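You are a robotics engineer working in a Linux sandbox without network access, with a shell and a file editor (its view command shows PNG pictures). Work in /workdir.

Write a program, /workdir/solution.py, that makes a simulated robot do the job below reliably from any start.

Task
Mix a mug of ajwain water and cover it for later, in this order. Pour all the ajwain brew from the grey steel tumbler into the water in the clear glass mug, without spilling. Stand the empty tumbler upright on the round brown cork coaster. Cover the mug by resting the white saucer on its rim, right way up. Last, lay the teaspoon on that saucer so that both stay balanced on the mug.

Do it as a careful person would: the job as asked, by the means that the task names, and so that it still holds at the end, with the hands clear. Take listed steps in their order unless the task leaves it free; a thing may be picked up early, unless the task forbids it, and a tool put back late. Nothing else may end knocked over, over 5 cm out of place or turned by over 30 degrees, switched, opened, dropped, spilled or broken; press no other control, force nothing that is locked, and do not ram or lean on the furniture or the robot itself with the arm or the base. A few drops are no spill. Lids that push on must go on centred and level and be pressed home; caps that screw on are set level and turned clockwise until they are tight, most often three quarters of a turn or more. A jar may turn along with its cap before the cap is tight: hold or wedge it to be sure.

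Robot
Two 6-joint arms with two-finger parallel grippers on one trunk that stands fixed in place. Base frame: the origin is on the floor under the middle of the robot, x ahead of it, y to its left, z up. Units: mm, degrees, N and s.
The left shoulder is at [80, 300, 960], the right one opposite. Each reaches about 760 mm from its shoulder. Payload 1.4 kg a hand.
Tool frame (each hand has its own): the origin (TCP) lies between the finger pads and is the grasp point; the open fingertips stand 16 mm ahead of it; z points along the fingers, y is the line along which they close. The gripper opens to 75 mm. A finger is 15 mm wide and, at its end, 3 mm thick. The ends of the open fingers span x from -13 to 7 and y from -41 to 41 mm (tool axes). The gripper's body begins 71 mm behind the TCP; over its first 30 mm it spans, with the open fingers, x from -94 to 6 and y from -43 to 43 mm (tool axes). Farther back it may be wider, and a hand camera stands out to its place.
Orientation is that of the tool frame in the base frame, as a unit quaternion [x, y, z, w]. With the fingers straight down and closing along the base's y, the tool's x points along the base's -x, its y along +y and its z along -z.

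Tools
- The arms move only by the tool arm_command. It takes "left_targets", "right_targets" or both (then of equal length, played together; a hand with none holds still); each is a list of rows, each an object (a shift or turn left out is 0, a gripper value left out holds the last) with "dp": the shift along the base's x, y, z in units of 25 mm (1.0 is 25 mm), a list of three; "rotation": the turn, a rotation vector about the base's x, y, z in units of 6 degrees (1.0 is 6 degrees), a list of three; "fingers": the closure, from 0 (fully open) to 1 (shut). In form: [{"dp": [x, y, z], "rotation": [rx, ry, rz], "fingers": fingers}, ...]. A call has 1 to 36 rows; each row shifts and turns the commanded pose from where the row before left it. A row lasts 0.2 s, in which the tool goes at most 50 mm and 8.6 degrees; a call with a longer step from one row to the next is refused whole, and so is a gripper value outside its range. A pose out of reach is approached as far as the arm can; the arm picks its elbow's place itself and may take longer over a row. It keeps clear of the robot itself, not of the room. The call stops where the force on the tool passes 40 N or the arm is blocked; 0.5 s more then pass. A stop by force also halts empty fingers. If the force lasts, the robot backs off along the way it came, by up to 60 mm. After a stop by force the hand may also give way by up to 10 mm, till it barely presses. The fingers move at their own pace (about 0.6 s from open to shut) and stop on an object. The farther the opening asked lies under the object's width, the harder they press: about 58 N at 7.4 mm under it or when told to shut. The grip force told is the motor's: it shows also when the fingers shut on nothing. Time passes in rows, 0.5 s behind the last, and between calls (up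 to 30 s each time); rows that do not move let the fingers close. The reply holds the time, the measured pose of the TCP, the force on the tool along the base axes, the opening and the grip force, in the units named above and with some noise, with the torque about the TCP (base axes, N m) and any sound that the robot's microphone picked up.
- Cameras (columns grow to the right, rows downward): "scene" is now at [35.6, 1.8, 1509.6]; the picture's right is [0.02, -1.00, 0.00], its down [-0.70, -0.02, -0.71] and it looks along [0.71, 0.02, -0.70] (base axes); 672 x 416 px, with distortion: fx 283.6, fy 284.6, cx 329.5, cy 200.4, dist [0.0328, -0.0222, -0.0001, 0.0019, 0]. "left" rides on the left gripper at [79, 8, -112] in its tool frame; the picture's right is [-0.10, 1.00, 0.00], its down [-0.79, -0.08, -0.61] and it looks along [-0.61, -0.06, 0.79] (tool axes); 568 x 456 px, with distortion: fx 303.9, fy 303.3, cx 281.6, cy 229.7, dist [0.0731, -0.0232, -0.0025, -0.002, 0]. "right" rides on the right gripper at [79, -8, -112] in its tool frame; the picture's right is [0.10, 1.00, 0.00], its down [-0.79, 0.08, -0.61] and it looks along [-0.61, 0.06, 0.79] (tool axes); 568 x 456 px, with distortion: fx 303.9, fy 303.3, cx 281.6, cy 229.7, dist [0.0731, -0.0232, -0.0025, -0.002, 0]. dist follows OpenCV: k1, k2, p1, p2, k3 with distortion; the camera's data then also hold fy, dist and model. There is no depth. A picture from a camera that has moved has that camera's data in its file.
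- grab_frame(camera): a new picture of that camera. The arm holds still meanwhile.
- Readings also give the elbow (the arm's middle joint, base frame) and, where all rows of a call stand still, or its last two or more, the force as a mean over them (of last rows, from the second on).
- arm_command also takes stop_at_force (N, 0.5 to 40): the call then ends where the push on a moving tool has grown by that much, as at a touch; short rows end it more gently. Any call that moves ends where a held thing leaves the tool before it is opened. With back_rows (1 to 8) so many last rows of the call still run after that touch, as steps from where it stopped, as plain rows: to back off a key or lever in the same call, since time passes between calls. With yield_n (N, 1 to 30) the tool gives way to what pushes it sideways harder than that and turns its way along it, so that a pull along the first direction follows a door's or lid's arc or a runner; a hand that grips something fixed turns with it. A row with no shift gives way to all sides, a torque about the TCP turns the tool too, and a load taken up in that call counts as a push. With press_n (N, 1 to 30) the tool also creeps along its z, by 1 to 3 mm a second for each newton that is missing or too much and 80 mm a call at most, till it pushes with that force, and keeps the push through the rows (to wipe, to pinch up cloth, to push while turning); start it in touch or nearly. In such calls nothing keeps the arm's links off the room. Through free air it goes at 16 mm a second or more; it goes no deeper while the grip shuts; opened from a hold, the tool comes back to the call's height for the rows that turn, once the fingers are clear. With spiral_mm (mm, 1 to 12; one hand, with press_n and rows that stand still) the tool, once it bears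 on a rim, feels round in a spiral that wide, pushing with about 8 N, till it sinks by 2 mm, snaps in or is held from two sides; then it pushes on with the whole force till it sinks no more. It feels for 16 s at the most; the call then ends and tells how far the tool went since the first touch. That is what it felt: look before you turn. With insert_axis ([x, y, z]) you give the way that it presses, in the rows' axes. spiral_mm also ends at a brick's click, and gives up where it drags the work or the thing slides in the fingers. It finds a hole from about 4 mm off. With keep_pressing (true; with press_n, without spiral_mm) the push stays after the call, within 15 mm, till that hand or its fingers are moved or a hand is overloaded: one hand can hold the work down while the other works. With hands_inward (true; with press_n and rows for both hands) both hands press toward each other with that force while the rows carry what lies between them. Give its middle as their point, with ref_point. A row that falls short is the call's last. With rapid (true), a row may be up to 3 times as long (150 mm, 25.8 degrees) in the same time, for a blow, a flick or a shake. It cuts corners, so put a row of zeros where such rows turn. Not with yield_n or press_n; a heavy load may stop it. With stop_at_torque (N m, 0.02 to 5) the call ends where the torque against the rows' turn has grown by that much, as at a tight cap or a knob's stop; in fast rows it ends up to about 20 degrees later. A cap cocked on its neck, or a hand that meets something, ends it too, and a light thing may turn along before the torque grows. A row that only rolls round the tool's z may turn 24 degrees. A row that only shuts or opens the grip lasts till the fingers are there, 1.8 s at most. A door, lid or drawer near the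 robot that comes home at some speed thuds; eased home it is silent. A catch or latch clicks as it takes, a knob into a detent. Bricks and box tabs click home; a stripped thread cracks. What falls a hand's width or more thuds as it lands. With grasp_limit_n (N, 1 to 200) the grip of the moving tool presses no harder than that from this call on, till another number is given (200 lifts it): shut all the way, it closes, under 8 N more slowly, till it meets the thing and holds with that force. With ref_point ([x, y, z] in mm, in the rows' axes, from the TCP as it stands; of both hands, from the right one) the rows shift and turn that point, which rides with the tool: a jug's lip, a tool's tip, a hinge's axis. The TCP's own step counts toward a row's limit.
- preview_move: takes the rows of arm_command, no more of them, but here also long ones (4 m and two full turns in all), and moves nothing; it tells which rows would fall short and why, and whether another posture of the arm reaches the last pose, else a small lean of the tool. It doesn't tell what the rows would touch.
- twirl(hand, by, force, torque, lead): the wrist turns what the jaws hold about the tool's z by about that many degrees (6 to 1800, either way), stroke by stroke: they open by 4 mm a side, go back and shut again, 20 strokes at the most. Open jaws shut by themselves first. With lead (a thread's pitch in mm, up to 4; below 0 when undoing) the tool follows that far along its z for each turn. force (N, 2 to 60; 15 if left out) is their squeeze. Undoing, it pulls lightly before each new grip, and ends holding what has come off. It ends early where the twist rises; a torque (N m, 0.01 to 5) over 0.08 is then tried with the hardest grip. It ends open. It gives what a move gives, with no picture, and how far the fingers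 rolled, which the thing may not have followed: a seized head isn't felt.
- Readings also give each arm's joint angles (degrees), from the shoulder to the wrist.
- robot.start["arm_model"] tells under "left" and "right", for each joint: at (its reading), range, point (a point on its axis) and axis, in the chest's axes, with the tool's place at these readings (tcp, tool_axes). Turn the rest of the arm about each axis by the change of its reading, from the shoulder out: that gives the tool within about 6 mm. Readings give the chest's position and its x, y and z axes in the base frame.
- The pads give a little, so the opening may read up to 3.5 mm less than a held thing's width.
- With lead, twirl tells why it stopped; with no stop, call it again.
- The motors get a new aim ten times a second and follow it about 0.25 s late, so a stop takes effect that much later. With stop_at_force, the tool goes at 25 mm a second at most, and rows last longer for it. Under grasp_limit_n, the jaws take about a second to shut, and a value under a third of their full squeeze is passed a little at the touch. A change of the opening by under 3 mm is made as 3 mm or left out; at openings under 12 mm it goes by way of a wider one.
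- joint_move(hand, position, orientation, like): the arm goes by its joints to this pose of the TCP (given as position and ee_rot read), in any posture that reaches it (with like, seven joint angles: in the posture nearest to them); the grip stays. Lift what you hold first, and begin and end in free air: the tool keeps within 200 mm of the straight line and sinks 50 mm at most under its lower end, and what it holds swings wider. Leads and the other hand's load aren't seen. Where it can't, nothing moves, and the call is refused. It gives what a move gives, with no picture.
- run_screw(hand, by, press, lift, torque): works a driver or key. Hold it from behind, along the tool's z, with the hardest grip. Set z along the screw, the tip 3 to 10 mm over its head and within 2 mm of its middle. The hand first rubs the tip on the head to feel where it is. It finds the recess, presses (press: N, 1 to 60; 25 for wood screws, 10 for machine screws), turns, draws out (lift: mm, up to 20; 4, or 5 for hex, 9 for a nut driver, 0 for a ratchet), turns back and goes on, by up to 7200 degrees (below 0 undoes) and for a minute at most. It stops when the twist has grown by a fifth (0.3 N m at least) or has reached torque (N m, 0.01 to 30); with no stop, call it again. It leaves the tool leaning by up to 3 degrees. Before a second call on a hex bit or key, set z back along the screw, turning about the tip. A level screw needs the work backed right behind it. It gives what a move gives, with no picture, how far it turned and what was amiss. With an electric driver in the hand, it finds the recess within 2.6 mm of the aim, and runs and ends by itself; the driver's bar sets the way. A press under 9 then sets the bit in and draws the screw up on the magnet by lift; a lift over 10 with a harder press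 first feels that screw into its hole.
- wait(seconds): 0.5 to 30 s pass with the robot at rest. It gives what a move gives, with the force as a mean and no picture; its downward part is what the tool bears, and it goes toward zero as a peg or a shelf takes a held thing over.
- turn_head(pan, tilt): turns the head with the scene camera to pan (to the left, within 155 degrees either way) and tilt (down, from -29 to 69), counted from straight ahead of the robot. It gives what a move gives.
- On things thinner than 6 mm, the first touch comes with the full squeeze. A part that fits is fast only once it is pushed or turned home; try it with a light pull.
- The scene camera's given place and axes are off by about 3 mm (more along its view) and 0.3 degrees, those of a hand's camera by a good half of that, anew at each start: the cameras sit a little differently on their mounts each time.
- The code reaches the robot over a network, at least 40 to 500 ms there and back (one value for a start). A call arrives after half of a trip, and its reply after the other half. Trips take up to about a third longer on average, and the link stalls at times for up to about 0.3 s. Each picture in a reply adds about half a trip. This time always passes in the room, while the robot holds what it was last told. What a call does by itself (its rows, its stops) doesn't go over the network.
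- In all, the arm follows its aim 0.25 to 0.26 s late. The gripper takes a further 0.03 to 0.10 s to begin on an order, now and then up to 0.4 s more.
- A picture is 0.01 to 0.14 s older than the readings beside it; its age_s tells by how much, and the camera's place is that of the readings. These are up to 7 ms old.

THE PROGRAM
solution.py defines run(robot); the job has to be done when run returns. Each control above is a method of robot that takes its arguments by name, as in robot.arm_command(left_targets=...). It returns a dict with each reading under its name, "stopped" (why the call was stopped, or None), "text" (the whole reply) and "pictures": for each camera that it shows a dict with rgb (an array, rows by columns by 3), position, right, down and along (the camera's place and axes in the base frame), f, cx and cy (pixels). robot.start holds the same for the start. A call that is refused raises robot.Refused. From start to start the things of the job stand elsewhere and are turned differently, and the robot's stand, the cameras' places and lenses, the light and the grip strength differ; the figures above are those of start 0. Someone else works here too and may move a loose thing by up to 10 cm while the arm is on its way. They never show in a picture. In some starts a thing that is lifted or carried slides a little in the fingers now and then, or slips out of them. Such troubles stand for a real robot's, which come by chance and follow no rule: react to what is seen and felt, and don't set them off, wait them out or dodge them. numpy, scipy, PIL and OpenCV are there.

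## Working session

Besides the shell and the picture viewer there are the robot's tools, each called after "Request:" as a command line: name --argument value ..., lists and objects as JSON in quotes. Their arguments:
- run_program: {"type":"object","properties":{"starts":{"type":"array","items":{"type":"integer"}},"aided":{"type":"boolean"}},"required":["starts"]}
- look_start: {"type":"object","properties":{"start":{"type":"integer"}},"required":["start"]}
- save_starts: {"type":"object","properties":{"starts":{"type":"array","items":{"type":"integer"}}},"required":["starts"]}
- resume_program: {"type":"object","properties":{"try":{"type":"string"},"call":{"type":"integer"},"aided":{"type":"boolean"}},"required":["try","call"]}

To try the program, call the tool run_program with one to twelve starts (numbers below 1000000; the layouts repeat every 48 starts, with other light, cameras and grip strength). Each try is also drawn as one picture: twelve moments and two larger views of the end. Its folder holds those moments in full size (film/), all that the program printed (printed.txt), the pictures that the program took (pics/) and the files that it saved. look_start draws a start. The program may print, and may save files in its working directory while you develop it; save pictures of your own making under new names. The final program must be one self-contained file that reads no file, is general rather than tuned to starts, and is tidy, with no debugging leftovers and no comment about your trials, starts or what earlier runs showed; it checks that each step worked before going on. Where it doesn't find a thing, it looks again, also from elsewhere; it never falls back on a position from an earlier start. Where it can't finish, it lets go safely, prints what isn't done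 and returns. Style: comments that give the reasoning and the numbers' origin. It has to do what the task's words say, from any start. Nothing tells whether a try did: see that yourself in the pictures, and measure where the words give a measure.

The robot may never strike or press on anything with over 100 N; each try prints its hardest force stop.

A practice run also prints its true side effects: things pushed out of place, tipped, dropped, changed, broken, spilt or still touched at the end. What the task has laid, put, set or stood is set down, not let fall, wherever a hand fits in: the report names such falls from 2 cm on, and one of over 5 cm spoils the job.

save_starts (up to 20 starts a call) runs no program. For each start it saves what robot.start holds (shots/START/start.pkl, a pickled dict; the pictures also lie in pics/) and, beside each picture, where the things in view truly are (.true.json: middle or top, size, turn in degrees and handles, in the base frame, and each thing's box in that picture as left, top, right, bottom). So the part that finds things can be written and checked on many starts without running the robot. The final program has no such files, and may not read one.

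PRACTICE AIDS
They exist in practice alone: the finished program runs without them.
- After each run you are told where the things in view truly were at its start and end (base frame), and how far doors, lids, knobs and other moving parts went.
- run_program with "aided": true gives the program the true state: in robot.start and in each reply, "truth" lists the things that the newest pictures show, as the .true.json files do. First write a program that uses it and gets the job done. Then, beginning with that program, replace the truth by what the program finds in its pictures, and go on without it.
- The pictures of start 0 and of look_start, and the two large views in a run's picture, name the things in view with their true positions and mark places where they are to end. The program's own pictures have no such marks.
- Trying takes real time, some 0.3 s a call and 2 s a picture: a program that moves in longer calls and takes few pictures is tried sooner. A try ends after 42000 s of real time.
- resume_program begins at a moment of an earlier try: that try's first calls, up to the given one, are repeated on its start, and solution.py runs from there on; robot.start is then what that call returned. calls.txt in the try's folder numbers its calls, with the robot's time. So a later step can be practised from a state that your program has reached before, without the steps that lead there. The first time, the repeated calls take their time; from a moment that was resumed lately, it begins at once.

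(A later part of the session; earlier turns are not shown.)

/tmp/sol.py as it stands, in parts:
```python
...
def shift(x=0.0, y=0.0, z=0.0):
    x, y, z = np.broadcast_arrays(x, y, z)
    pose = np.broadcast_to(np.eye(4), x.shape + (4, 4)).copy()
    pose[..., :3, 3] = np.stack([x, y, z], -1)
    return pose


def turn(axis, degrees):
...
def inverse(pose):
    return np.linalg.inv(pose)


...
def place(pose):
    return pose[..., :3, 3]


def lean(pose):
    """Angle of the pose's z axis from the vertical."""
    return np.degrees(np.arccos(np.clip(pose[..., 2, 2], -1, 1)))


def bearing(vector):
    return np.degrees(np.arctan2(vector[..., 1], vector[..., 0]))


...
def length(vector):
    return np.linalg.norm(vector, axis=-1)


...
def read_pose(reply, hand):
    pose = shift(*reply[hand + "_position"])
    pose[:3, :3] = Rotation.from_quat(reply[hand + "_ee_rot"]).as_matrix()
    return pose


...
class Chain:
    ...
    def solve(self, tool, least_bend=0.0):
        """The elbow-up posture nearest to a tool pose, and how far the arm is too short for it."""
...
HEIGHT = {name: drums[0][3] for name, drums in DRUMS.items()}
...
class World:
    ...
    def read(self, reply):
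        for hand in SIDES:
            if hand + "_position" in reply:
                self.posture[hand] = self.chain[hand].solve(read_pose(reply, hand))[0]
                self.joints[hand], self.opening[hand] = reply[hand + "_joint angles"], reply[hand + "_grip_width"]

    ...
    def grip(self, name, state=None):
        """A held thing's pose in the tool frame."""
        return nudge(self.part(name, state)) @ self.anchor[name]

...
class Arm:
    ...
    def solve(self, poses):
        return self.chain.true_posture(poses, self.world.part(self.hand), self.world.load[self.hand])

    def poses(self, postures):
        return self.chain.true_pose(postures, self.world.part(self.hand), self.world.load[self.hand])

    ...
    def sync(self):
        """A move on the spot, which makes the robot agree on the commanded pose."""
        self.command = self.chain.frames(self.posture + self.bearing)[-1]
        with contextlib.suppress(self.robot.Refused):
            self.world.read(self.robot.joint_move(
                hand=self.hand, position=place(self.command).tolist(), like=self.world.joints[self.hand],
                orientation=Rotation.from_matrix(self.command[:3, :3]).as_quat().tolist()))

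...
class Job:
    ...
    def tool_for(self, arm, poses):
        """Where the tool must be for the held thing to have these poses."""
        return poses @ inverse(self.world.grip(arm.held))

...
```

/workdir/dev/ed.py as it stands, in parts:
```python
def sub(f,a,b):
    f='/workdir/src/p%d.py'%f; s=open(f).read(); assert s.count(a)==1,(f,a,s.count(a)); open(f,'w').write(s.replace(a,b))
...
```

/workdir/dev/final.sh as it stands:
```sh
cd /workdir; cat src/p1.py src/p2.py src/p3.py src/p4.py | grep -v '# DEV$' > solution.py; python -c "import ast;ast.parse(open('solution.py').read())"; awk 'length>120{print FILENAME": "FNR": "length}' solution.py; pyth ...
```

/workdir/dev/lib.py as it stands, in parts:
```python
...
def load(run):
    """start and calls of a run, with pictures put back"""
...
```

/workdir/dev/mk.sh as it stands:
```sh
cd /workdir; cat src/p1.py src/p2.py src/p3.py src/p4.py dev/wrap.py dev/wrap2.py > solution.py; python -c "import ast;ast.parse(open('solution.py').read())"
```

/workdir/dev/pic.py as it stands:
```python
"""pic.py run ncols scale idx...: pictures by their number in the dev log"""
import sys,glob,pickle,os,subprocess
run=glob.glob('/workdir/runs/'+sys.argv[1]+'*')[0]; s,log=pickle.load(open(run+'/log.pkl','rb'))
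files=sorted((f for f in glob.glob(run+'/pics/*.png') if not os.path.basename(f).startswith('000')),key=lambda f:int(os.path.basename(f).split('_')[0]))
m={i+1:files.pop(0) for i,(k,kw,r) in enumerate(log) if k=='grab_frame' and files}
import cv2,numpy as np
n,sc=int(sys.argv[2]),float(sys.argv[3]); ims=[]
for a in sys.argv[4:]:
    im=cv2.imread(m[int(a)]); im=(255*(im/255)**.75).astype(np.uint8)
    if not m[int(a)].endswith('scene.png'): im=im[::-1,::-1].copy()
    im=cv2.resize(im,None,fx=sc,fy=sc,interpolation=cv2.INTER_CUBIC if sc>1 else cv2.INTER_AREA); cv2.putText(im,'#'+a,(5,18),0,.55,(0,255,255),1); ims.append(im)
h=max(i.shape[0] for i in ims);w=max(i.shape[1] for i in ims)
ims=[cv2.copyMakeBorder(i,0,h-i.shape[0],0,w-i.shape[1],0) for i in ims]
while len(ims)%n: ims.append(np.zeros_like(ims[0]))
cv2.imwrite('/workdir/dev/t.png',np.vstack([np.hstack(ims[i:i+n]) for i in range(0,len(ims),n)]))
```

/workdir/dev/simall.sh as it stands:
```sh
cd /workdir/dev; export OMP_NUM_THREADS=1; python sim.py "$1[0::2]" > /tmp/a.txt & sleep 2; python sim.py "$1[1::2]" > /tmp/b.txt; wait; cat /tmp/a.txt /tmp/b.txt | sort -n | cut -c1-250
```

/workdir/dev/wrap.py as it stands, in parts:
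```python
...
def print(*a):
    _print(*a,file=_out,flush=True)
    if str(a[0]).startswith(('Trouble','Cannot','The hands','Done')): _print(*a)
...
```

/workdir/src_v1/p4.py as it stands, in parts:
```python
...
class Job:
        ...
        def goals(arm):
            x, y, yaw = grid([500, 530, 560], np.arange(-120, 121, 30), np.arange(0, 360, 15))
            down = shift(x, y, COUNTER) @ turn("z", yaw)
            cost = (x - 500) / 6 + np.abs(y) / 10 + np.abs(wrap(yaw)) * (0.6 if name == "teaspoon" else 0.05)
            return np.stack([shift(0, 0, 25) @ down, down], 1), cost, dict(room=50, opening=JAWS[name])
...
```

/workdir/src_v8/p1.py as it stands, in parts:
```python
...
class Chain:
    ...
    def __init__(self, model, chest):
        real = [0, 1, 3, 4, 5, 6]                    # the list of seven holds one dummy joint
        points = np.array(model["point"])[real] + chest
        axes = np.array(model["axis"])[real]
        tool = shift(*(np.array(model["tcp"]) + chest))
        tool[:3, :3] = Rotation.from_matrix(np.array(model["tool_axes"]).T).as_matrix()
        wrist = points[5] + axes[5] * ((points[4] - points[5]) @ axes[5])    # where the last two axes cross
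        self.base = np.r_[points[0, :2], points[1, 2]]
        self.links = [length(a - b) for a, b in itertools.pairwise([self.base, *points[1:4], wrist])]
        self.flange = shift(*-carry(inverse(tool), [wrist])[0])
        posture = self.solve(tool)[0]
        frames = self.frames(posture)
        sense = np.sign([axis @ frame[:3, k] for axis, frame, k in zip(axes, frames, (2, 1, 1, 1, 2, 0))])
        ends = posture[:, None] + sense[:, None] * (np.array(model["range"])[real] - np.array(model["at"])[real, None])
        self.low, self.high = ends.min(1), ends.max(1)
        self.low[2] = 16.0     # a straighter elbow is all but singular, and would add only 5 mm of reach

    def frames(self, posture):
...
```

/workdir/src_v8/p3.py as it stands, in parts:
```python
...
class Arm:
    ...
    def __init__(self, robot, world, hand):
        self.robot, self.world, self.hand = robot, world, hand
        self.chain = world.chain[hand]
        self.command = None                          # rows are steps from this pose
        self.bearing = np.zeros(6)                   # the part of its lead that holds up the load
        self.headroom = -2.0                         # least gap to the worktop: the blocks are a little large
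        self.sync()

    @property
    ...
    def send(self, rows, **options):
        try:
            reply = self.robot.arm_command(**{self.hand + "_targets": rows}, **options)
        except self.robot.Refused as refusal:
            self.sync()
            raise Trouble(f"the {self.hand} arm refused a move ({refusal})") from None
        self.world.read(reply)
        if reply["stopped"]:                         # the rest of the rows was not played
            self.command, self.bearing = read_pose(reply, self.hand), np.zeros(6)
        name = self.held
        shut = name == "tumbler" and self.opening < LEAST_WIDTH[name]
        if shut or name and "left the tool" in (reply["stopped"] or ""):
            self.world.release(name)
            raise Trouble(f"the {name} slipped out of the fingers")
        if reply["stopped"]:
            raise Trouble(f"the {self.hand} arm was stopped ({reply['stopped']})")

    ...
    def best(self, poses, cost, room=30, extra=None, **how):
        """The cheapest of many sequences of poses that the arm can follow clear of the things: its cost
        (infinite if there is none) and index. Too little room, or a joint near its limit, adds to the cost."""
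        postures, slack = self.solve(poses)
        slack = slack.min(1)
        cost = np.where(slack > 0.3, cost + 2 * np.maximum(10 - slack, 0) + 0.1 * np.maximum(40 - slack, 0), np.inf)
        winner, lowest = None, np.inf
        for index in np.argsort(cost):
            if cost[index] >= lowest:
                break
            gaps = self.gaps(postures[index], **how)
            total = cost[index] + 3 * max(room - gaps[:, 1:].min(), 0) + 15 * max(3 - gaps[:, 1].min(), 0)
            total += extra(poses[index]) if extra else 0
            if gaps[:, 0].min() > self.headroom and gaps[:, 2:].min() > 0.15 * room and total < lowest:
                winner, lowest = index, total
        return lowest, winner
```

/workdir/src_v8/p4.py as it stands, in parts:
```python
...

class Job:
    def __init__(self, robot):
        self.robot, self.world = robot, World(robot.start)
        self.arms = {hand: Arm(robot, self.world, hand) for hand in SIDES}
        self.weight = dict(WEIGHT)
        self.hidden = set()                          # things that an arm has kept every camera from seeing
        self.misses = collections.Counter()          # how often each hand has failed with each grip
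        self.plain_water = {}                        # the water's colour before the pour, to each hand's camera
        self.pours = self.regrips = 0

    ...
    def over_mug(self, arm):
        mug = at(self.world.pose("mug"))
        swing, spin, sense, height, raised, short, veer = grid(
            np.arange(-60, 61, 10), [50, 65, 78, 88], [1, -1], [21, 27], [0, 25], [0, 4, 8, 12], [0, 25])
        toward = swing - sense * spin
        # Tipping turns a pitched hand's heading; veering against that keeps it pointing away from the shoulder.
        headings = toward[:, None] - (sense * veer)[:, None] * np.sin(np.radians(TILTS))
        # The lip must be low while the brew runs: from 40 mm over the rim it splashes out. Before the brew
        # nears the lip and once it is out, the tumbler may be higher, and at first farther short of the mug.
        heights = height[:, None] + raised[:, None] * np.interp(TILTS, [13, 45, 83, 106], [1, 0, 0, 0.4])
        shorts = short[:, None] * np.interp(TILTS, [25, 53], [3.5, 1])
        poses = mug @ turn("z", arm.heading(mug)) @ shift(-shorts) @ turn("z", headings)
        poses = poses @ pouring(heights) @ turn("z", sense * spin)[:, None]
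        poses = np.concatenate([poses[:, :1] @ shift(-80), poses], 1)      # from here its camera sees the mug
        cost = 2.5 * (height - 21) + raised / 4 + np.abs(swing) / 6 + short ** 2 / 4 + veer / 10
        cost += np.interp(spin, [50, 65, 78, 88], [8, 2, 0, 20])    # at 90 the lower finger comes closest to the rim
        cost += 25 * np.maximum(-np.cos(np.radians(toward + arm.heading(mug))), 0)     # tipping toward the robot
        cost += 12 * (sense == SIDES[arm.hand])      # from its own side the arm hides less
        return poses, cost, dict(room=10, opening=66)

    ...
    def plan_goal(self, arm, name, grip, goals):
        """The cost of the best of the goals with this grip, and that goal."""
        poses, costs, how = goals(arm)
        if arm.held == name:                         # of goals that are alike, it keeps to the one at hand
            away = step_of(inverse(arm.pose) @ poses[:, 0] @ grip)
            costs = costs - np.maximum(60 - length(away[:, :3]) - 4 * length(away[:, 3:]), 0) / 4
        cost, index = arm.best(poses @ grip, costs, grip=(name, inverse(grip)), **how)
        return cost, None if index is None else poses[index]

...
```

```bash
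cd /workdir/dev && cat > c44.py <<'EOF'
from lib import *
R=pickle.load(open('/tmp/c43.pkl','rb'))
rows=collections.defaultdict(list)
for x in R:
    if x['stop'] or x['grip']>5 and x['w']>50 or x['grip']>5 and x['w']<2.6: continue
    tr=x['tr']
    if len(tr)<8: continue
    for j in range(6):
        d=np.diff(tr[-8:,j]); tot=tr[-1,j]-tr[-8,j]
        if abs(tot)>1.5 and (d*np.sign(tot)>=-0.02).all() and abs(x['p'][j]-x['prev'][j])>2:
            rows[j].append((x['run'],x['hand'],np.sign(tot),(tr[-1,j]-x['p'][j])*np.sign(tot),length(x['pos'][:2]),x['p'][2]))
for j in range(6):
    A=np.array([r[2:] for r in rows[j]]); print('joint',j,len(A))
    for sg in (1,-1):
        o=''
        for a,b in itertools.pairwise([0,300,400,500,560,600,640,700]):
            m=(A[:,0]==sg)&(A[:,2]>=a)&(A[:,2]<b)
            if m.sum()>3: o+=' | %d: %.2f±%.2f (%d)'%(a,A[m,1].mean(),A[m,1].std(),m.sum())
        print('  ',sg,o)
    # per start-hand factor
    g=collections.defaultdict(list)
    for r in rows[j]:
        if r[4]>400: g[r[0],r[1]].append(r[3])
    mu={k:np.median(v) for k,v in g.items() if len(v)>=4}
    if mu: print('   between',np.percentile(list(mu.values()),[0,10,50,90,100]),'within sd',np.mean([np.std(v) for k,v in g.items() if k in mu]).round(2), mu.get(('038_start211','left')))
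EOF
python c44.py
```

```text
joint 0 2278
   1  | 0: 0.26±0.24 (311) | 300: 0.20±0.19 (147) | 400: 0.25±0.16 (418) | 500: 0.26±0.22 (174) | 560: 0.20±0.07 (64) | 600: 0.17±0.07 (21) | 640: 0.22±0.08 (6)
   -1  | 0: 0.29±0.33 (368) | 300: 0.08±0.22 (231) | 400: 0.18±0.15 (392) | 500: 0.23±0.10 (61) | 560: 0.19±0.08 (54) | 600: 0.17±0.09 (28)
   between [0.1  0.15 0.2  0.26 0.59] within sd 0.1 0.17403558836949207
joint 1 2289
   1  | 0: 0.31±0.21 (50) | 300: 0.65±2.70 (123) | 400: 0.46±0.35 (443) | 500: 0.62±0.25 (179) | 560: 0.54±0.41 (133) | 600: 0.63±0.45 (122) | 640: 0.74±0.45 (42)
   -1  | 0: 0.40±0.23 (525) | 300: 0.51±0.30 (107) | 400: 0.74±0.37 (295) | 500: 0.75±0.21 (118) | 560: 0.83±0.26 (85) | 600: 0.79±0.55 (34) | 640: 0.98±0.41 (31)
   between [0.33 0.53 0.63 0.79 0.88] within sd 0.27 0.7127256459344409
joint 2 2487
   1  | 0: 0.27±0.35 (404) | 300: 0.32±0.30 (125) | 400: 0.29±0.38 (315) | 500: 0.27±0.38 (173) | 560: 0.26±0.59 (88) | 600: 0.06±1.37 (38) | 640: 0.37±0.58 (37)
   -1  | 0: 0.63±0.36 (217) | 300: 0.71±2.65 (171) | 400: 0.53±0.56 (406) | 500: 0.56±0.56 (185) | 560: 0.43±0.80 (158) | 600: 0.55±1.13 (130) | 640: 0.33±0.67 (38)
   between [-0.    0.22  0.42  0.63  1.17] within sd 0.5 0.3965542698481954
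joint 3 2656
   1  | 0: 0.51±0.32 (487) | 300: 0.39±0.46 (166) | 400: 0.51±0.41 (366) | 500: 0.40±0.45 (110) | 560: 0.46±0.42 (76) | 600: 0.51±1.00 (83) | 640: 0.18±0.40 (25)
   -1  | 0: 0.22±0.25 (136) | 300: 0.35±0.36 (205) | 400: 0.37±0.37 (582) | 500: 0.40±0.41 (223) | 560: 0.39±0.55 (109) | 600: 0.31±0.53 (54) | 640: 0.49±0.46 (32)
   between [0.02 0.2  0.4  0.56 0.66] within sd 0.4 0.25349004855674195
joint 4 757
   1  | 0: 0.30±0.18 (29) | 300: 0.25±0.33 (102) | 400: 0.21±0.26 (170) | 500: 0.33±0.17 (39) | 560: 0.25±0.17 (23) | 600: 0.35±0.18 (11) | 640: 0.39±0.28 (4)
   -1  | 0: 0.35±0.20 (148) | 300: 0.64±2.09 (35) | 400: 0.36±0.23 (110) | 500: 0.37±0.21 (51) | 560: 0.26±0.19 (29) | 600: 0.27±0.10 (5)
   between [-0.11  0.14  0.31  0.45  0.58] within sd 0.18 0.1812019193704657
joint 5 1091
   1  | 0: 0.47±0.27 (108) | 300: 0.32±0.18 (76) | 400: 0.32±0.16 (198) | 500: 0.33±0.15 (117) | 560: 0.31±0.13 (66) | 600: 0.36±0.18 (25) | 640: 0.32±0.15 (4)
   -1  | 0: 0.31±0.25 (63) | 300: 1.07±7.95 (87) | 400: 0.32±0.17 (171) | 500: 0.31±0.15 (147) | 560: 0.34±0.18 (20) | 600: 0.24±0.18 (7)
   between [0.17 0.21 0.33 0.4  0.54] within sd 0.14 0.29732195303286346
```

```bash
cd /workdir/dev && cat sim.py; cat ed.py; python pic.py 038_start205 4 0.6 51 67 72 88; grep -n "grip  tum" ../runs/038_start205/dev.txt | cut -c1-80
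```

```text
"""offline: perfect arms, no pictures; exercises the planning on the saved layouts"""
import lib; from lib import *
import traceback
class Fake:
    class Refused(Exception): pass
    def __init__(s,start): s.start=start; s.cmd={h:read_pose(start,h) for h in SIDES}; s.w={h:75. for h in SIDES}; s.rows=0; s.calls=0; s.want=None; s.handle=None; s.near=(99,None); s.job=None; s.minx={}
    def rep(s):
        r={'stopped':None}
        for h in SIDES: r[h+'_position']=place(s.cmd[h]); r[h+'_ee_rot']=Rotation.from_matrix(s.cmd[h][:3,:3]).as_quat(); r[h+'_grip_width']=s.w[h]; r[h+'_joint angles']=0
        return r
    def arm_command(s,left_targets=None,right_targets=None,**k):
        h='left' if left_targets else 'right'; rows=left_targets or right_targets; assert len(rows)<=36,len(rows); s.calls+=1; s.rows+=len(rows)
        for row in rows:
            dp=25*np.array(row.get('dp',[0,0,0])); ro=6*np.array(row.get('rotation',[0,0,0])); assert length(dp)<50 and length(ro)<8.6,(dp,ro)
            p=place(s.cmd[h])+dp; s.cmd[h]=nudge(np.r_[0,0,0,ro])@s.cmd[h]; s.cmd[h][:3,3]=p
            if s.handle is not None and length((place(s.cmd[h])-s.handle[0])[:2])<260:
                pts=carry(s.cmd[h],(mesh(6,4,6)@blocks(s.w[h],SIDES[h])).reshape(-1,3)); g=length(pts[:,None]-s.handle).min()-5
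                if g<s.near[0]: s.near=(g,s.want)
            if s.job is not None and s.job.arms[h].held:
                n=s.job.arms[h].held; x=place(s.cmd[h]@s.job.world.grip(n))[0]; s.minx[n]=min(s.minx.get(n,999),x)
            if 'fingers' in row: s.w[h]=75*(1-row['fingers']) or {'tumbler':64.5,'saucer':3,'teaspoon':6}[s.want]
        return s.rep()
    def wait(s,**k): return s.rep()
    def joint_move(s,**k): return s.rep()
    def turn_head(s,**k): return s.rep()
lib.ATTEMPTS=1
Arm.STICTION=Arm.STICTION*0; Arm.SOFTNESS=Arm.SOFTNESS*0
_sd=Job.set_down; _pick=Job.pick; _hover=Job.hover
def go(seed,move=None):
    d,T=shot(seed); f=Fake(d); out=[]
    if move: move(T)
    m=[t for t in json.load(open(f'/workdir/shots/{seed}/pics/000_scene.true.json'))['things'] if t['name']=='glass mug'][0]
    f.handle=carry(T['mug']@turn('z',m['yaw']),[[r,0,z] for r,z in ((45,75),(55,75),(62,68),(64,58),(64,48),(62,38),(55,30),(45,26))])
    def look(self,camera,sought=(),anywhere=False):
        for name in sought:
            if name not in self.world.anchor: self.world.stand(name,T[name])
        return {n:True for n in DRUMS}
    Job.look=look; Job.check_grip=lambda *a:None; Job.picture=lambda *a:None; World.water_colour=lambda *a:np.full(2,np.nan); World.dark_share=lambda *a:1
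    def pick(self,arm,name,grip):
        f.job=self; f.want=name; g=np.argmin([abs(g-grip).sum() for g,_ in grips(name)]); out.append('%s:%s%d'%(name[:3],arm.hand[0].upper(),g)); return _pick(self,arm,name,grip)
    Job.pick=pick
    lib.print=lambda *a: out.append('%.0f%s'%(a[2],'r' if a[4] else '')) if a[0]=='fetch' else a[0]=='tint' or out.append(' '.join(map(str,a)))
    def sd(self,arm,pose):
        n=arm.held; b={'tumbler':'coaster','saucer':'mug','teaspoon':'saucer'}[n]; q,sl=arm.solve(self.tool_for(arm,pose)); off=length((place(pose)-place(self.world.pose(b)))[:2])
        if n!='saucer': out.append('[off %.0f lean %.0f sl %.0f gap %.0f]'%(off,lean(pose),sl,arm.gaps(q[None],opening=JAWS[n],skip=[b,'mug'][:1+(n=='teaspoon')])[0,2:].min()))
        return _sd(self,arm,pose)
    Job.set_down=sd; World.dark_share=lambda w,p:float(place(w.pose('teaspoon'))[2]>950)
    t=time.time()
    try: run(f)
    except Exception as e: out.append('FAIL '+repr(e)+' @'+'>'.join(fr.name for fr in traceback.extract_tb(e.__traceback__)[2:]))
    print(seed,'%.0fs'%(time.time()-t),f.rows//5,' '.join(out),'HANDLE %.0f %s'%f.near if f.near[0]<15 else '','x',' '.join('%.0f(%+.0f)'%(v,v-place(T[n])[0]) for n,v in f.minx.items()),flush=True)
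if __name__=='__main__':
    for s in eval(sys.argv[1]): go(s)
def sub(f,a,b):
    f='/workdir/src/p%d.py'%f; s=open(f).read(); assert s.count(a)==1,(f,a,s.count(a)); open(f,'w').write(s.replace(a,b))
def cut(f,a,b,new):
    f='/workdir/src/p%d.py'%f; s=open(f).read(); assert s.count(a)==1,(f,a,s.count(a)); i=s.index(a); j=s.index(b,i) if b else len(s); open(f,'w').write(s[:i]+new+s[j:])
27:     #45 grip  tum w66.0 [-1.  0. -3.  0.  2. -1.] d10 h31 p26 lean 2
29:     #47 grip  tum w66.0 [-0.  0.  0.  0. -1. -0.] d9 h30 p27 lean 1
35:     #54 grip  tum w66.0 [ 0. -0. -0. -0.  1.  0.] d10 h30 p26 lean 45
36:     #56 grip  tum w66.0 [ 1. -0.  0. -0. -0.  0.] d11 h31 p26 lean 60
37:     #58 grip  tum w65.8 [ 1. -1.  1.  0.  1. -0.] d11 h32 p25 lean 83
38:     #60 grip  tum w65.8 [ 0. -0.  0.  0.  0.  0.] d10 h32 p25 lean 107
39:     #66 grip  tum w65.8 [-2. -1. -0.  0.  1. -0.] d10 h31 p24 lean 1
43:     #69 grip  tum w65.8 [-0.  1.  0. -0. -1. -0.] d10 h31 p26 lean 2
49:     #76 grip  tum w65.5 [ 1. -0.  0. -0.  0.  0.] d10 h31 p26 lean 45
50:     #78 grip  tum w65.5 [-0. -0. -1.  0.  1.  0.] d10 h31 p25 lean 60
51:     #80 grip  tum w65.5 [ 1. -0. -0.  0.  1.  0.] d11 h31 p25 lean 83
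52:     #82 grip  tum w65.5 [ 0. -0.  0. -0. -0.  0.] d11 h31 p25 lean 106
53:     #88 grip  tum w65.5 [-0. -1. -0.  0. -1. -0.] d11 h31 p26 lean 1
56:     #91 grip  tum w65.5 [-2. -1.  0.  0.  1. -0.] d10 h30 p25 lean 2Traceback (most recent call last):
  File "/workdir/dev/pic.py", line 9, in <module>
    im=cv2.imread(m[int(a)]); im=(255*(im/255)**.75).astype(np.uint8)
                  ~^^^^^^^^
KeyError: 72
```

```bash
cd /workdir/dev && python pic.py 038_start205 3 0.8 51 58 67
```

```text
(no output)
```

View /workdir/dev/t.png

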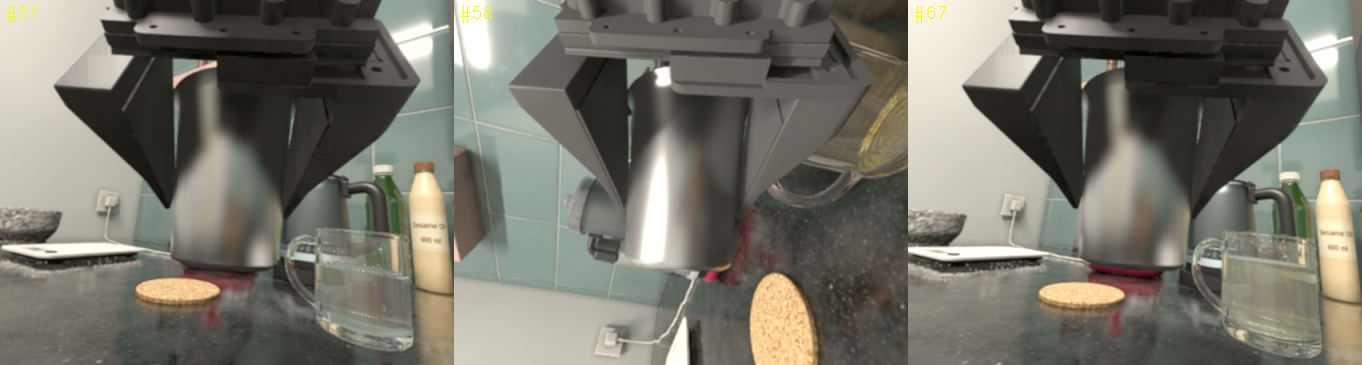

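```bash
cd /workdir/dev && python - <<'EOF'
from ed import *
sub(1,'''        self.low[2] = 16.0     # a straighter elbow is all but singular, and would add only 5 mm of reach
''','''        # A straighter elbow would add only 9 mm of reach, and its friction would pass for a push of 40 N.
        self.low[2] = 21.0
''')
sub(3,'''            self.command, self.bearing = read_pose(reply, self.hand), np.zeros(6)
''','''            self.sync()
''')
sub(4,'''class Job:
    def __init__''','''def wetting(poses, grip):
    """The cost of brew running over the lower finger, if the tumbler pours in these poses. The stream falls
    past the finger's whole thickness, so the lip's low point must lie some 25 mm beyond the finger's edge."""
    lips = inverse(grip) @ turn("z", bearing(-poses[..., 2, :2])) @ shift(37, 0, HEIGHT["tumbler"])
    beyond = (place(lips) - [-6, 0, 16]) @ [-0.82, 0, 0.57]      # the edge's tip and its normal: see blocks
    return np.interp(beyond, [5, 21, 27], [180, 20, 0]) * (lean(poses) > 90)


class Job:
    def __init__''')
sub(4,'''        poses, costs, how = goals(arm)
''','''        poses, costs, how = goals(arm)
        if name == "tumbler":
            costs = costs + wetting(poses[:, -1], grip)
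''')
sub(4,"np.arange(-60, 61, 10), [50, 65, 78, 88], [1, -1]","np.arange(-60, 61, 10), [48, 58, 68, 78, 88], [1, -1]")
sub(4,"cost += np.interp(spin, [50, 65, 78, 88], [8, 2, 0, 20])    # at","cost += np.interp(spin, [48, 65, 78, 88], [9, 2, 0, 20])    # at")
s=open('sim.py').read()
if 'beyond' not in s:
    s=s.replace("    Job.set_down=sd;","""    def br(self,name,goals,*a,**k):
        arm,goal=_bring(self,name,goals,*a,**k)
        if lean(goal[-1])>90:
            lips=self.world.grip(name)@turn('z',bearing(-goal[-1][2,:2]))@shift(37,0,93); beyond=(place(lips)-[-6,0,16])@[-.82,0,.57]
            out.append('<spin %.0f wet %.0f el %.0f>'%(abs(bearing(-goal[-1][2,:2])),beyond,arm.solve(self.tool_for(arm,goal))[0][:,2].min()))
        return arm,goal
    Job.bring=br
    Job.set_down=sd;""").replace("_sd=Job.set_down;","_bring=Job.bring; _sd=Job.set_down;")
    open('sim.py','w').write(s)
EOF
cp /tmp/a.txt /tmp/a_old.txt; cp /tmp/b.txt /tmp/b_old.txt; wc -l /tmp/a_old.txt; timeout 570 sh simall.sh "[22,24,19,47,33,32,18,3,35,6,14,25,30,34,37,40,45,10,13]"
```

```text
2 /tmp/a_old.txt
3 12s 208 27 tum:L0 26 <spin 78 wet 23 el 36> 0 [off 0 lean 0 sl 64 gap 57] 2 sau:L1 1 67 tea:R6 53 53 [off 0 lean 12 sl 10 gap 84] Done.  x 412(+4) 581(-14) 399(+4)
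6 29s 215 67 tum:R0 10 <spin 68 wet 29 el 39> 137 137 [off 16 lean 8 sl 1 gap 38] 2 sau:R1 1 19 tea:R21 9 [off 0 lean 4 sl 13 gap 83] Done.  x 564(-52) 679(-5) 430(+3)
10 11s 210 11 tum:L0 11 <spin 68 wet 29 el 31> 0 [off 0 lean 0 sl 67 gap 81] 3 sau:R1 1 38 tea:R15 6 [off 2 lean 4 sl 44 gap 100] Done.  x 394(-132) 542(-5) 401(-16)
13 15s 244 95 tum:R0 42 <spin 78 wet 23 el 26> 60 0r [off 205 lean 0 sl 37 gap 42] 0 tum:L0 0 [off 0 lean 0 sl 45 gap 100] 2 sau:R0 1 50 tea:R21 28 [off 0 lean 14 sl 10 gap 100] Done.  x 503(-5) 603(-18) 405(-10)
14 24s 248 64 tum:R0 14 <spin 68 wet 29 el 29> 483 0r [off 253 lean 0 sl 50 gap 100] 57 tum:L0 57 57 [off 4 lean 8 sl 3 gap 84] 8 sau:R0 1 25 tea:R21 16 [off 0 lean 8 sl 14 gap 95] Done.  x 498(+3) 586(-47) 491(+4)
18 14s 207 58 tum:L0 58 58 <spin 78 wet 23 el 23> 0 [off 0 lean 0 sl 56 gap 100] 4 sau:R1 1 30 tea:R21 22 [off 0 lean 8 sl 8 gap 100] Done.  x 485(+0) 636(-6) 430(+4)
19 18s 220 183 tum:L1 154 154 <spin 88 wet 16 el 23> 0 [off 0 lean 0 sl 44 gap 100] 2 sau:R1 1 83 tea:R6 70 70 [off 10 lean 12 sl 5 gap 100] Done.  x 535(-13) 652(-28) 469(+3)
22 9s 104 270 tum:R2 inf inf Trouble: neither arm can take the tumbler to its place. Cannot go on: 1 attempts have failed. Not done, or not checked at the end: pour the brew into the mug; stand the tumbler on the coaster; cover the mug with the sauce
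24 40s 291 7r tum:L0 inf 7r [off 450 lean 0 sl 45 gap 40] 317 tum:R2 177 177 <spin 88 wet 15 el 22> inf 6r [off 450 lean 0 sl 51 gap 42] 134 tum:L1 104 104 [off 12 lean 10 sl 1 gap 100] 2 sau:R1 1 134 tea:R0 74 74 [off 10 lean 12 sl 3 gap 100] Done. 
25 26s 262 60 tum:R0 8 <spin 58 wet 34 el 43> inf 1r [off 331 lean 0 sl 50 gap 83] 301 tum:R2 211 211 [off 28 lean 10 sl 2 gap 40] 3 sau:R0 1 50 tea:R6 6 [off 0 lean 4 sl 49 gap 100] Done.  x 377(-86) 535(-184) 398(-21)
30 118s 230 58 tum:L0 5 <spin 68 wet 29 el 54> inf 12r [off 289 lean 0 sl 47 gap 83] 560 tum:L3 281 281 [off 0 lean 12 sl 4 gap 6] 2 sau:R1 1 35 tea:R21 28 [off 0 lean 14 sl 12 gap 65] Done. HANDLE 12 tumbler x 461(-2) 577(-73) 442(+4)
32 15s 224 75 tum:L0 74 74 <spin 78 wet 23 el 24> 2 [off 0 lean 0 sl 24 gap 63] 3 sau:R0 1 56 tea:R21 27 [off 0 lean 14 sl 15 gap 82] Done.  x 468(+4) 644(-41) 485(+3)
33 13s 212 97 tum:L1 67 67 <spin 78 wet 22 el 21> 0 [off 0 lean 0 sl 58 gap 100] 3 sau:R0 1 89 tea:L21 56 56 [off 8 lean 14 sl 2 gap 99] Done.  x 489(+5) 646(+4) 449(+2)
34 28s 264 58 tum:L0 8 <spin 68 wet 29 el 54> 447 12r [off 318 lean 0 sl 49 gap 92] 222 tum:L1 192 192 [off 24 lean 10 sl 1 gap 27] 4 sau:R0 1 28 tea:L21 7 [off 0 lean 4 sl 38 gap 100] Done.  x 398(-134) 570(-72) 414(-12)
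35 15s 212 38 tum:L0 38 <spin 78 wet 23 el 28> 0 [off 0 lean 0 sl 59 gap 100] 2 sau:R0 1 61 tea:L6 47 [off 10 lean 8 sl 11 gap 100] Done.  x 475(+4) 659(-16) 426(+3)
37 77s 244 58 tum:R0 8 <spin 68 wet 29 el 48> inf 6r [off 237 lean 0 sl 50 gap 47] 57 tum:L0 57 57 [off 4 lean 8 sl 4 gap 51] 2 sau:R1 1 12 tea:R15 8 [off 0 lean 4 sl 25 gap 42] Done.  x 408(+3) 592(-61) 415(+2)
40 59s 272 58 tum:L0 8 <spin 68 wet 29 el 45> 411 10r [off 292 lean 0 sl 42 gap 86] 210 tum:L2 120 120 [off 0 lean 10 sl 2 gap 9] 71 tea:R21 14 [off 328 lean 0 sl 18 gap 100] 2 sau:R1 1 11 tea:L15 8 [off 0 lean 4 sl 22 gap 76] Done. HANDLE 15 tumbler
45 12s 223 49 tum:L0 8 <spin 68 wet 29 el 56> 41 [off 8 lean 4 sl 2 gap 64] 2 sau:R0 1 17 tea:L21 7 [off 0 lean 4 sl 39 gap 100] Done.  x 414(-92) 584(-137) 466(+3)
47 16s 244 125 tum:R0 75 75 <spin 78 wet 23 el 24> inf 0r [off 303 lean 0 sl 50 gap 53] 0 tum:L0 0 [off 0 lean 0 sl 46 gap 100] 2 sau:R1 1 72 tea:R6 58 58 [off 10 lean 12 sl 13 gap 100] Done.  x 457(+4) 666(-2) 419(+4)
```

```bash
cd /workdir/dev && python - <<'EOF'
from ed import *
sub(1,'''        # A straighter elbow would add only 9 mm of reach, and its friction would pass for a push of 40 N.
        self.low[2] = 21.0
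''','''        self.low[2] = 16.0     # a straighter elbow is all but singular, and would add only 5 mm of reach
''')
sub(3,'''        winner, lowest = None, np.inf
''','''        cost += 6 * np.maximum(21 - postures[..., 2].min(1), 0)      # there the elbow's friction can read as 40 N
        winner, lowest = None, np.inf
''')
EOF
timeout 570 sh simall.sh "[22,24,19,47,33,32,18,3,35,6,14,25,34,45]"
```

```text
3 10s 208 27 tum:L0 26 <spin 78 wet 23 el 36> 0 [off 0 lean 0 sl 69 gap 57] 2 sau:L1 1 60 tea:R6 47 [off 10 lean 8 sl 10 gap 85] Done.  x 412(+4) 581(-14) 399(+4)
6 25s 216 67 tum:R0 10 <spin 68 wet 29 el 39> 126 126 [off 16 lean 8 sl 6 gap 38] 2 sau:R1 1 18 tea:R21 9 [off 0 lean 4 sl 18 gap 83] Done.  x 564(-52) 679(-5) 430(+3)
14 21s 251 61 tum:R0 11 <spin 68 wet 29 el 29> 397 0r [off 253 lean 0 sl 58 gap 100] 46 tum:L0 46 [off 4 lean 8 sl 8 gap 84] 8 sau:R0 1 25 tea:R21 16 [off 0 lean 8 sl 19 gap 95] Done.  x 498(+3) 586(-47) 491(+4)
18 11s 207 48 tum:L0 48 <spin 78 wet 23 el 23> 0 [off 0 lean 0 sl 61 gap 100] 4 sau:R1 1 25 tea:R21 17 [off 0 lean 8 sl 13 gap 100] Done.  x 485(+0) 636(-6) 430(+4)
19 13s 221 159 tum:L0 160 160 <spin 88 wet 18 el 19> 0 [off 0 lean 0 sl 45 gap 100] 2 sau:R1 1 73 tea:R6 59 59 [off 10 lean 12 sl 10 gap 100] Done.  x 539(-9) 652(-28) 469(+3)
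22 22s 261 259 tum:R2 168 168 <spin 88 wet 15 el 21> 2 [off 0 lean 0 sl 23 gap 69] 98 tea:L0 0 [off 360 lean 0 sl 44 gap 62] 2 sau:R1 1 102 tea:R0 64 64 [off 10 lean 12 sl 7 gap 100] Done.  x 475(+4) 503(-52) 694(+4)
24 28s 292 7r tum:L0 inf 7r [off 450 lean 0 sl 50 gap 40] 306 tum:R2 167 167 <spin 88 wet 15 el 22> inf 6r [off 450 lean 0 sl 53 gap 43] 124 tum:L1 94 94 [off 12 lean 10 sl 6 gap 100] 2 sau:R1 1 116 tea:R0 64 64 [off 10 lean 12 sl 8 gap 100] Done.  x
25 27s 262 60 tum:R0 8 <spin 58 wet 34 el 43> 868 1r [off 331 lean 0 sl 50 gap 83] 288 tum:R2 198 198 [off 24 lean 10 sl 2 gap 41] 3 sau:R0 1 50 tea:R6 6 [off 0 lean 4 sl 45 gap 100] Done.  x 377(-86) 535(-184) 399(-20)
32 13s 224 59 tum:L0 59 59 <spin 78 wet 23 el 20> 1 [off 0 lean 0 sl 29 gap 63] 3 sau:R0 1 53 tea:R15 32 [off 0 lean 14 sl 8 gap 82] Done.  x 468(+4) 644(-41) 485(+3)
33 11s 214 85 tum:L1 55 55 <spin 78 wet 22 el 21> 0 [off 0 lean 0 sl 63 gap 100] 2 sau:R0 1 78 tea:L21 45 [off 8 lean 14 sl 7 gap 99] Done.  x 489(+5) 646(+4) 449(+2)
34 24s 265 58 tum:L0 8 <spin 68 wet 29 el 54> 321 12r [off 318 lean 0 sl 47 gap 92] 211 tum:L1 181 181 [off 24 lean 10 sl 5 gap 29] 4 sau:R0 1 24 tea:L15 7 [off 0 lean 4 sl 36 gap 100] Done.  x 398(-134) 570(-72) 414(-12)
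35 10s 212 27 tum:L0 27 <spin 78 wet 23 el 25> 0 [off 0 lean 0 sl 64 gap 100] 2 sau:R0 1 60 tea:L6 47 [off 10 lean 8 sl 16 gap 100] Done.  x 475(+4) 659(-16) 426(+3)
45 16s 223 38 tum:L0 8 <spin 68 wet 29 el 56> 30 [off 8 lean 4 sl 7 gap 64] 2 sau:R0 1 16 tea:L21 6 [off 2 lean 4 sl 44 gap 100] Done.  x 414(-92) 584(-137) 466(+3)
47 15s 245 114 tum:R0 65 65 <spin 78 wet 23 el 24> inf 0r [off 303 lean 0 sl 66 gap 52] 0 tum:L0 0 [off 0 lean 0 sl 51 gap 100] 2 sau:R1 1 67 tea:R6 53 53 [off 0 lean 12 sl 10 gap 100] Done.  x 457(+4) 666(-2) 419(+4)
```

```bash
cd /workdir/dev && python - <<'EOF'
from ed import *
sub(3,'''was not played
            self.sync()
''','''was not played
            self.bearing = np.zeros(6)
            self.sync()
''')
EOF
sh final.sh; sh mk.sh
```

```text
1550 solution.py
```

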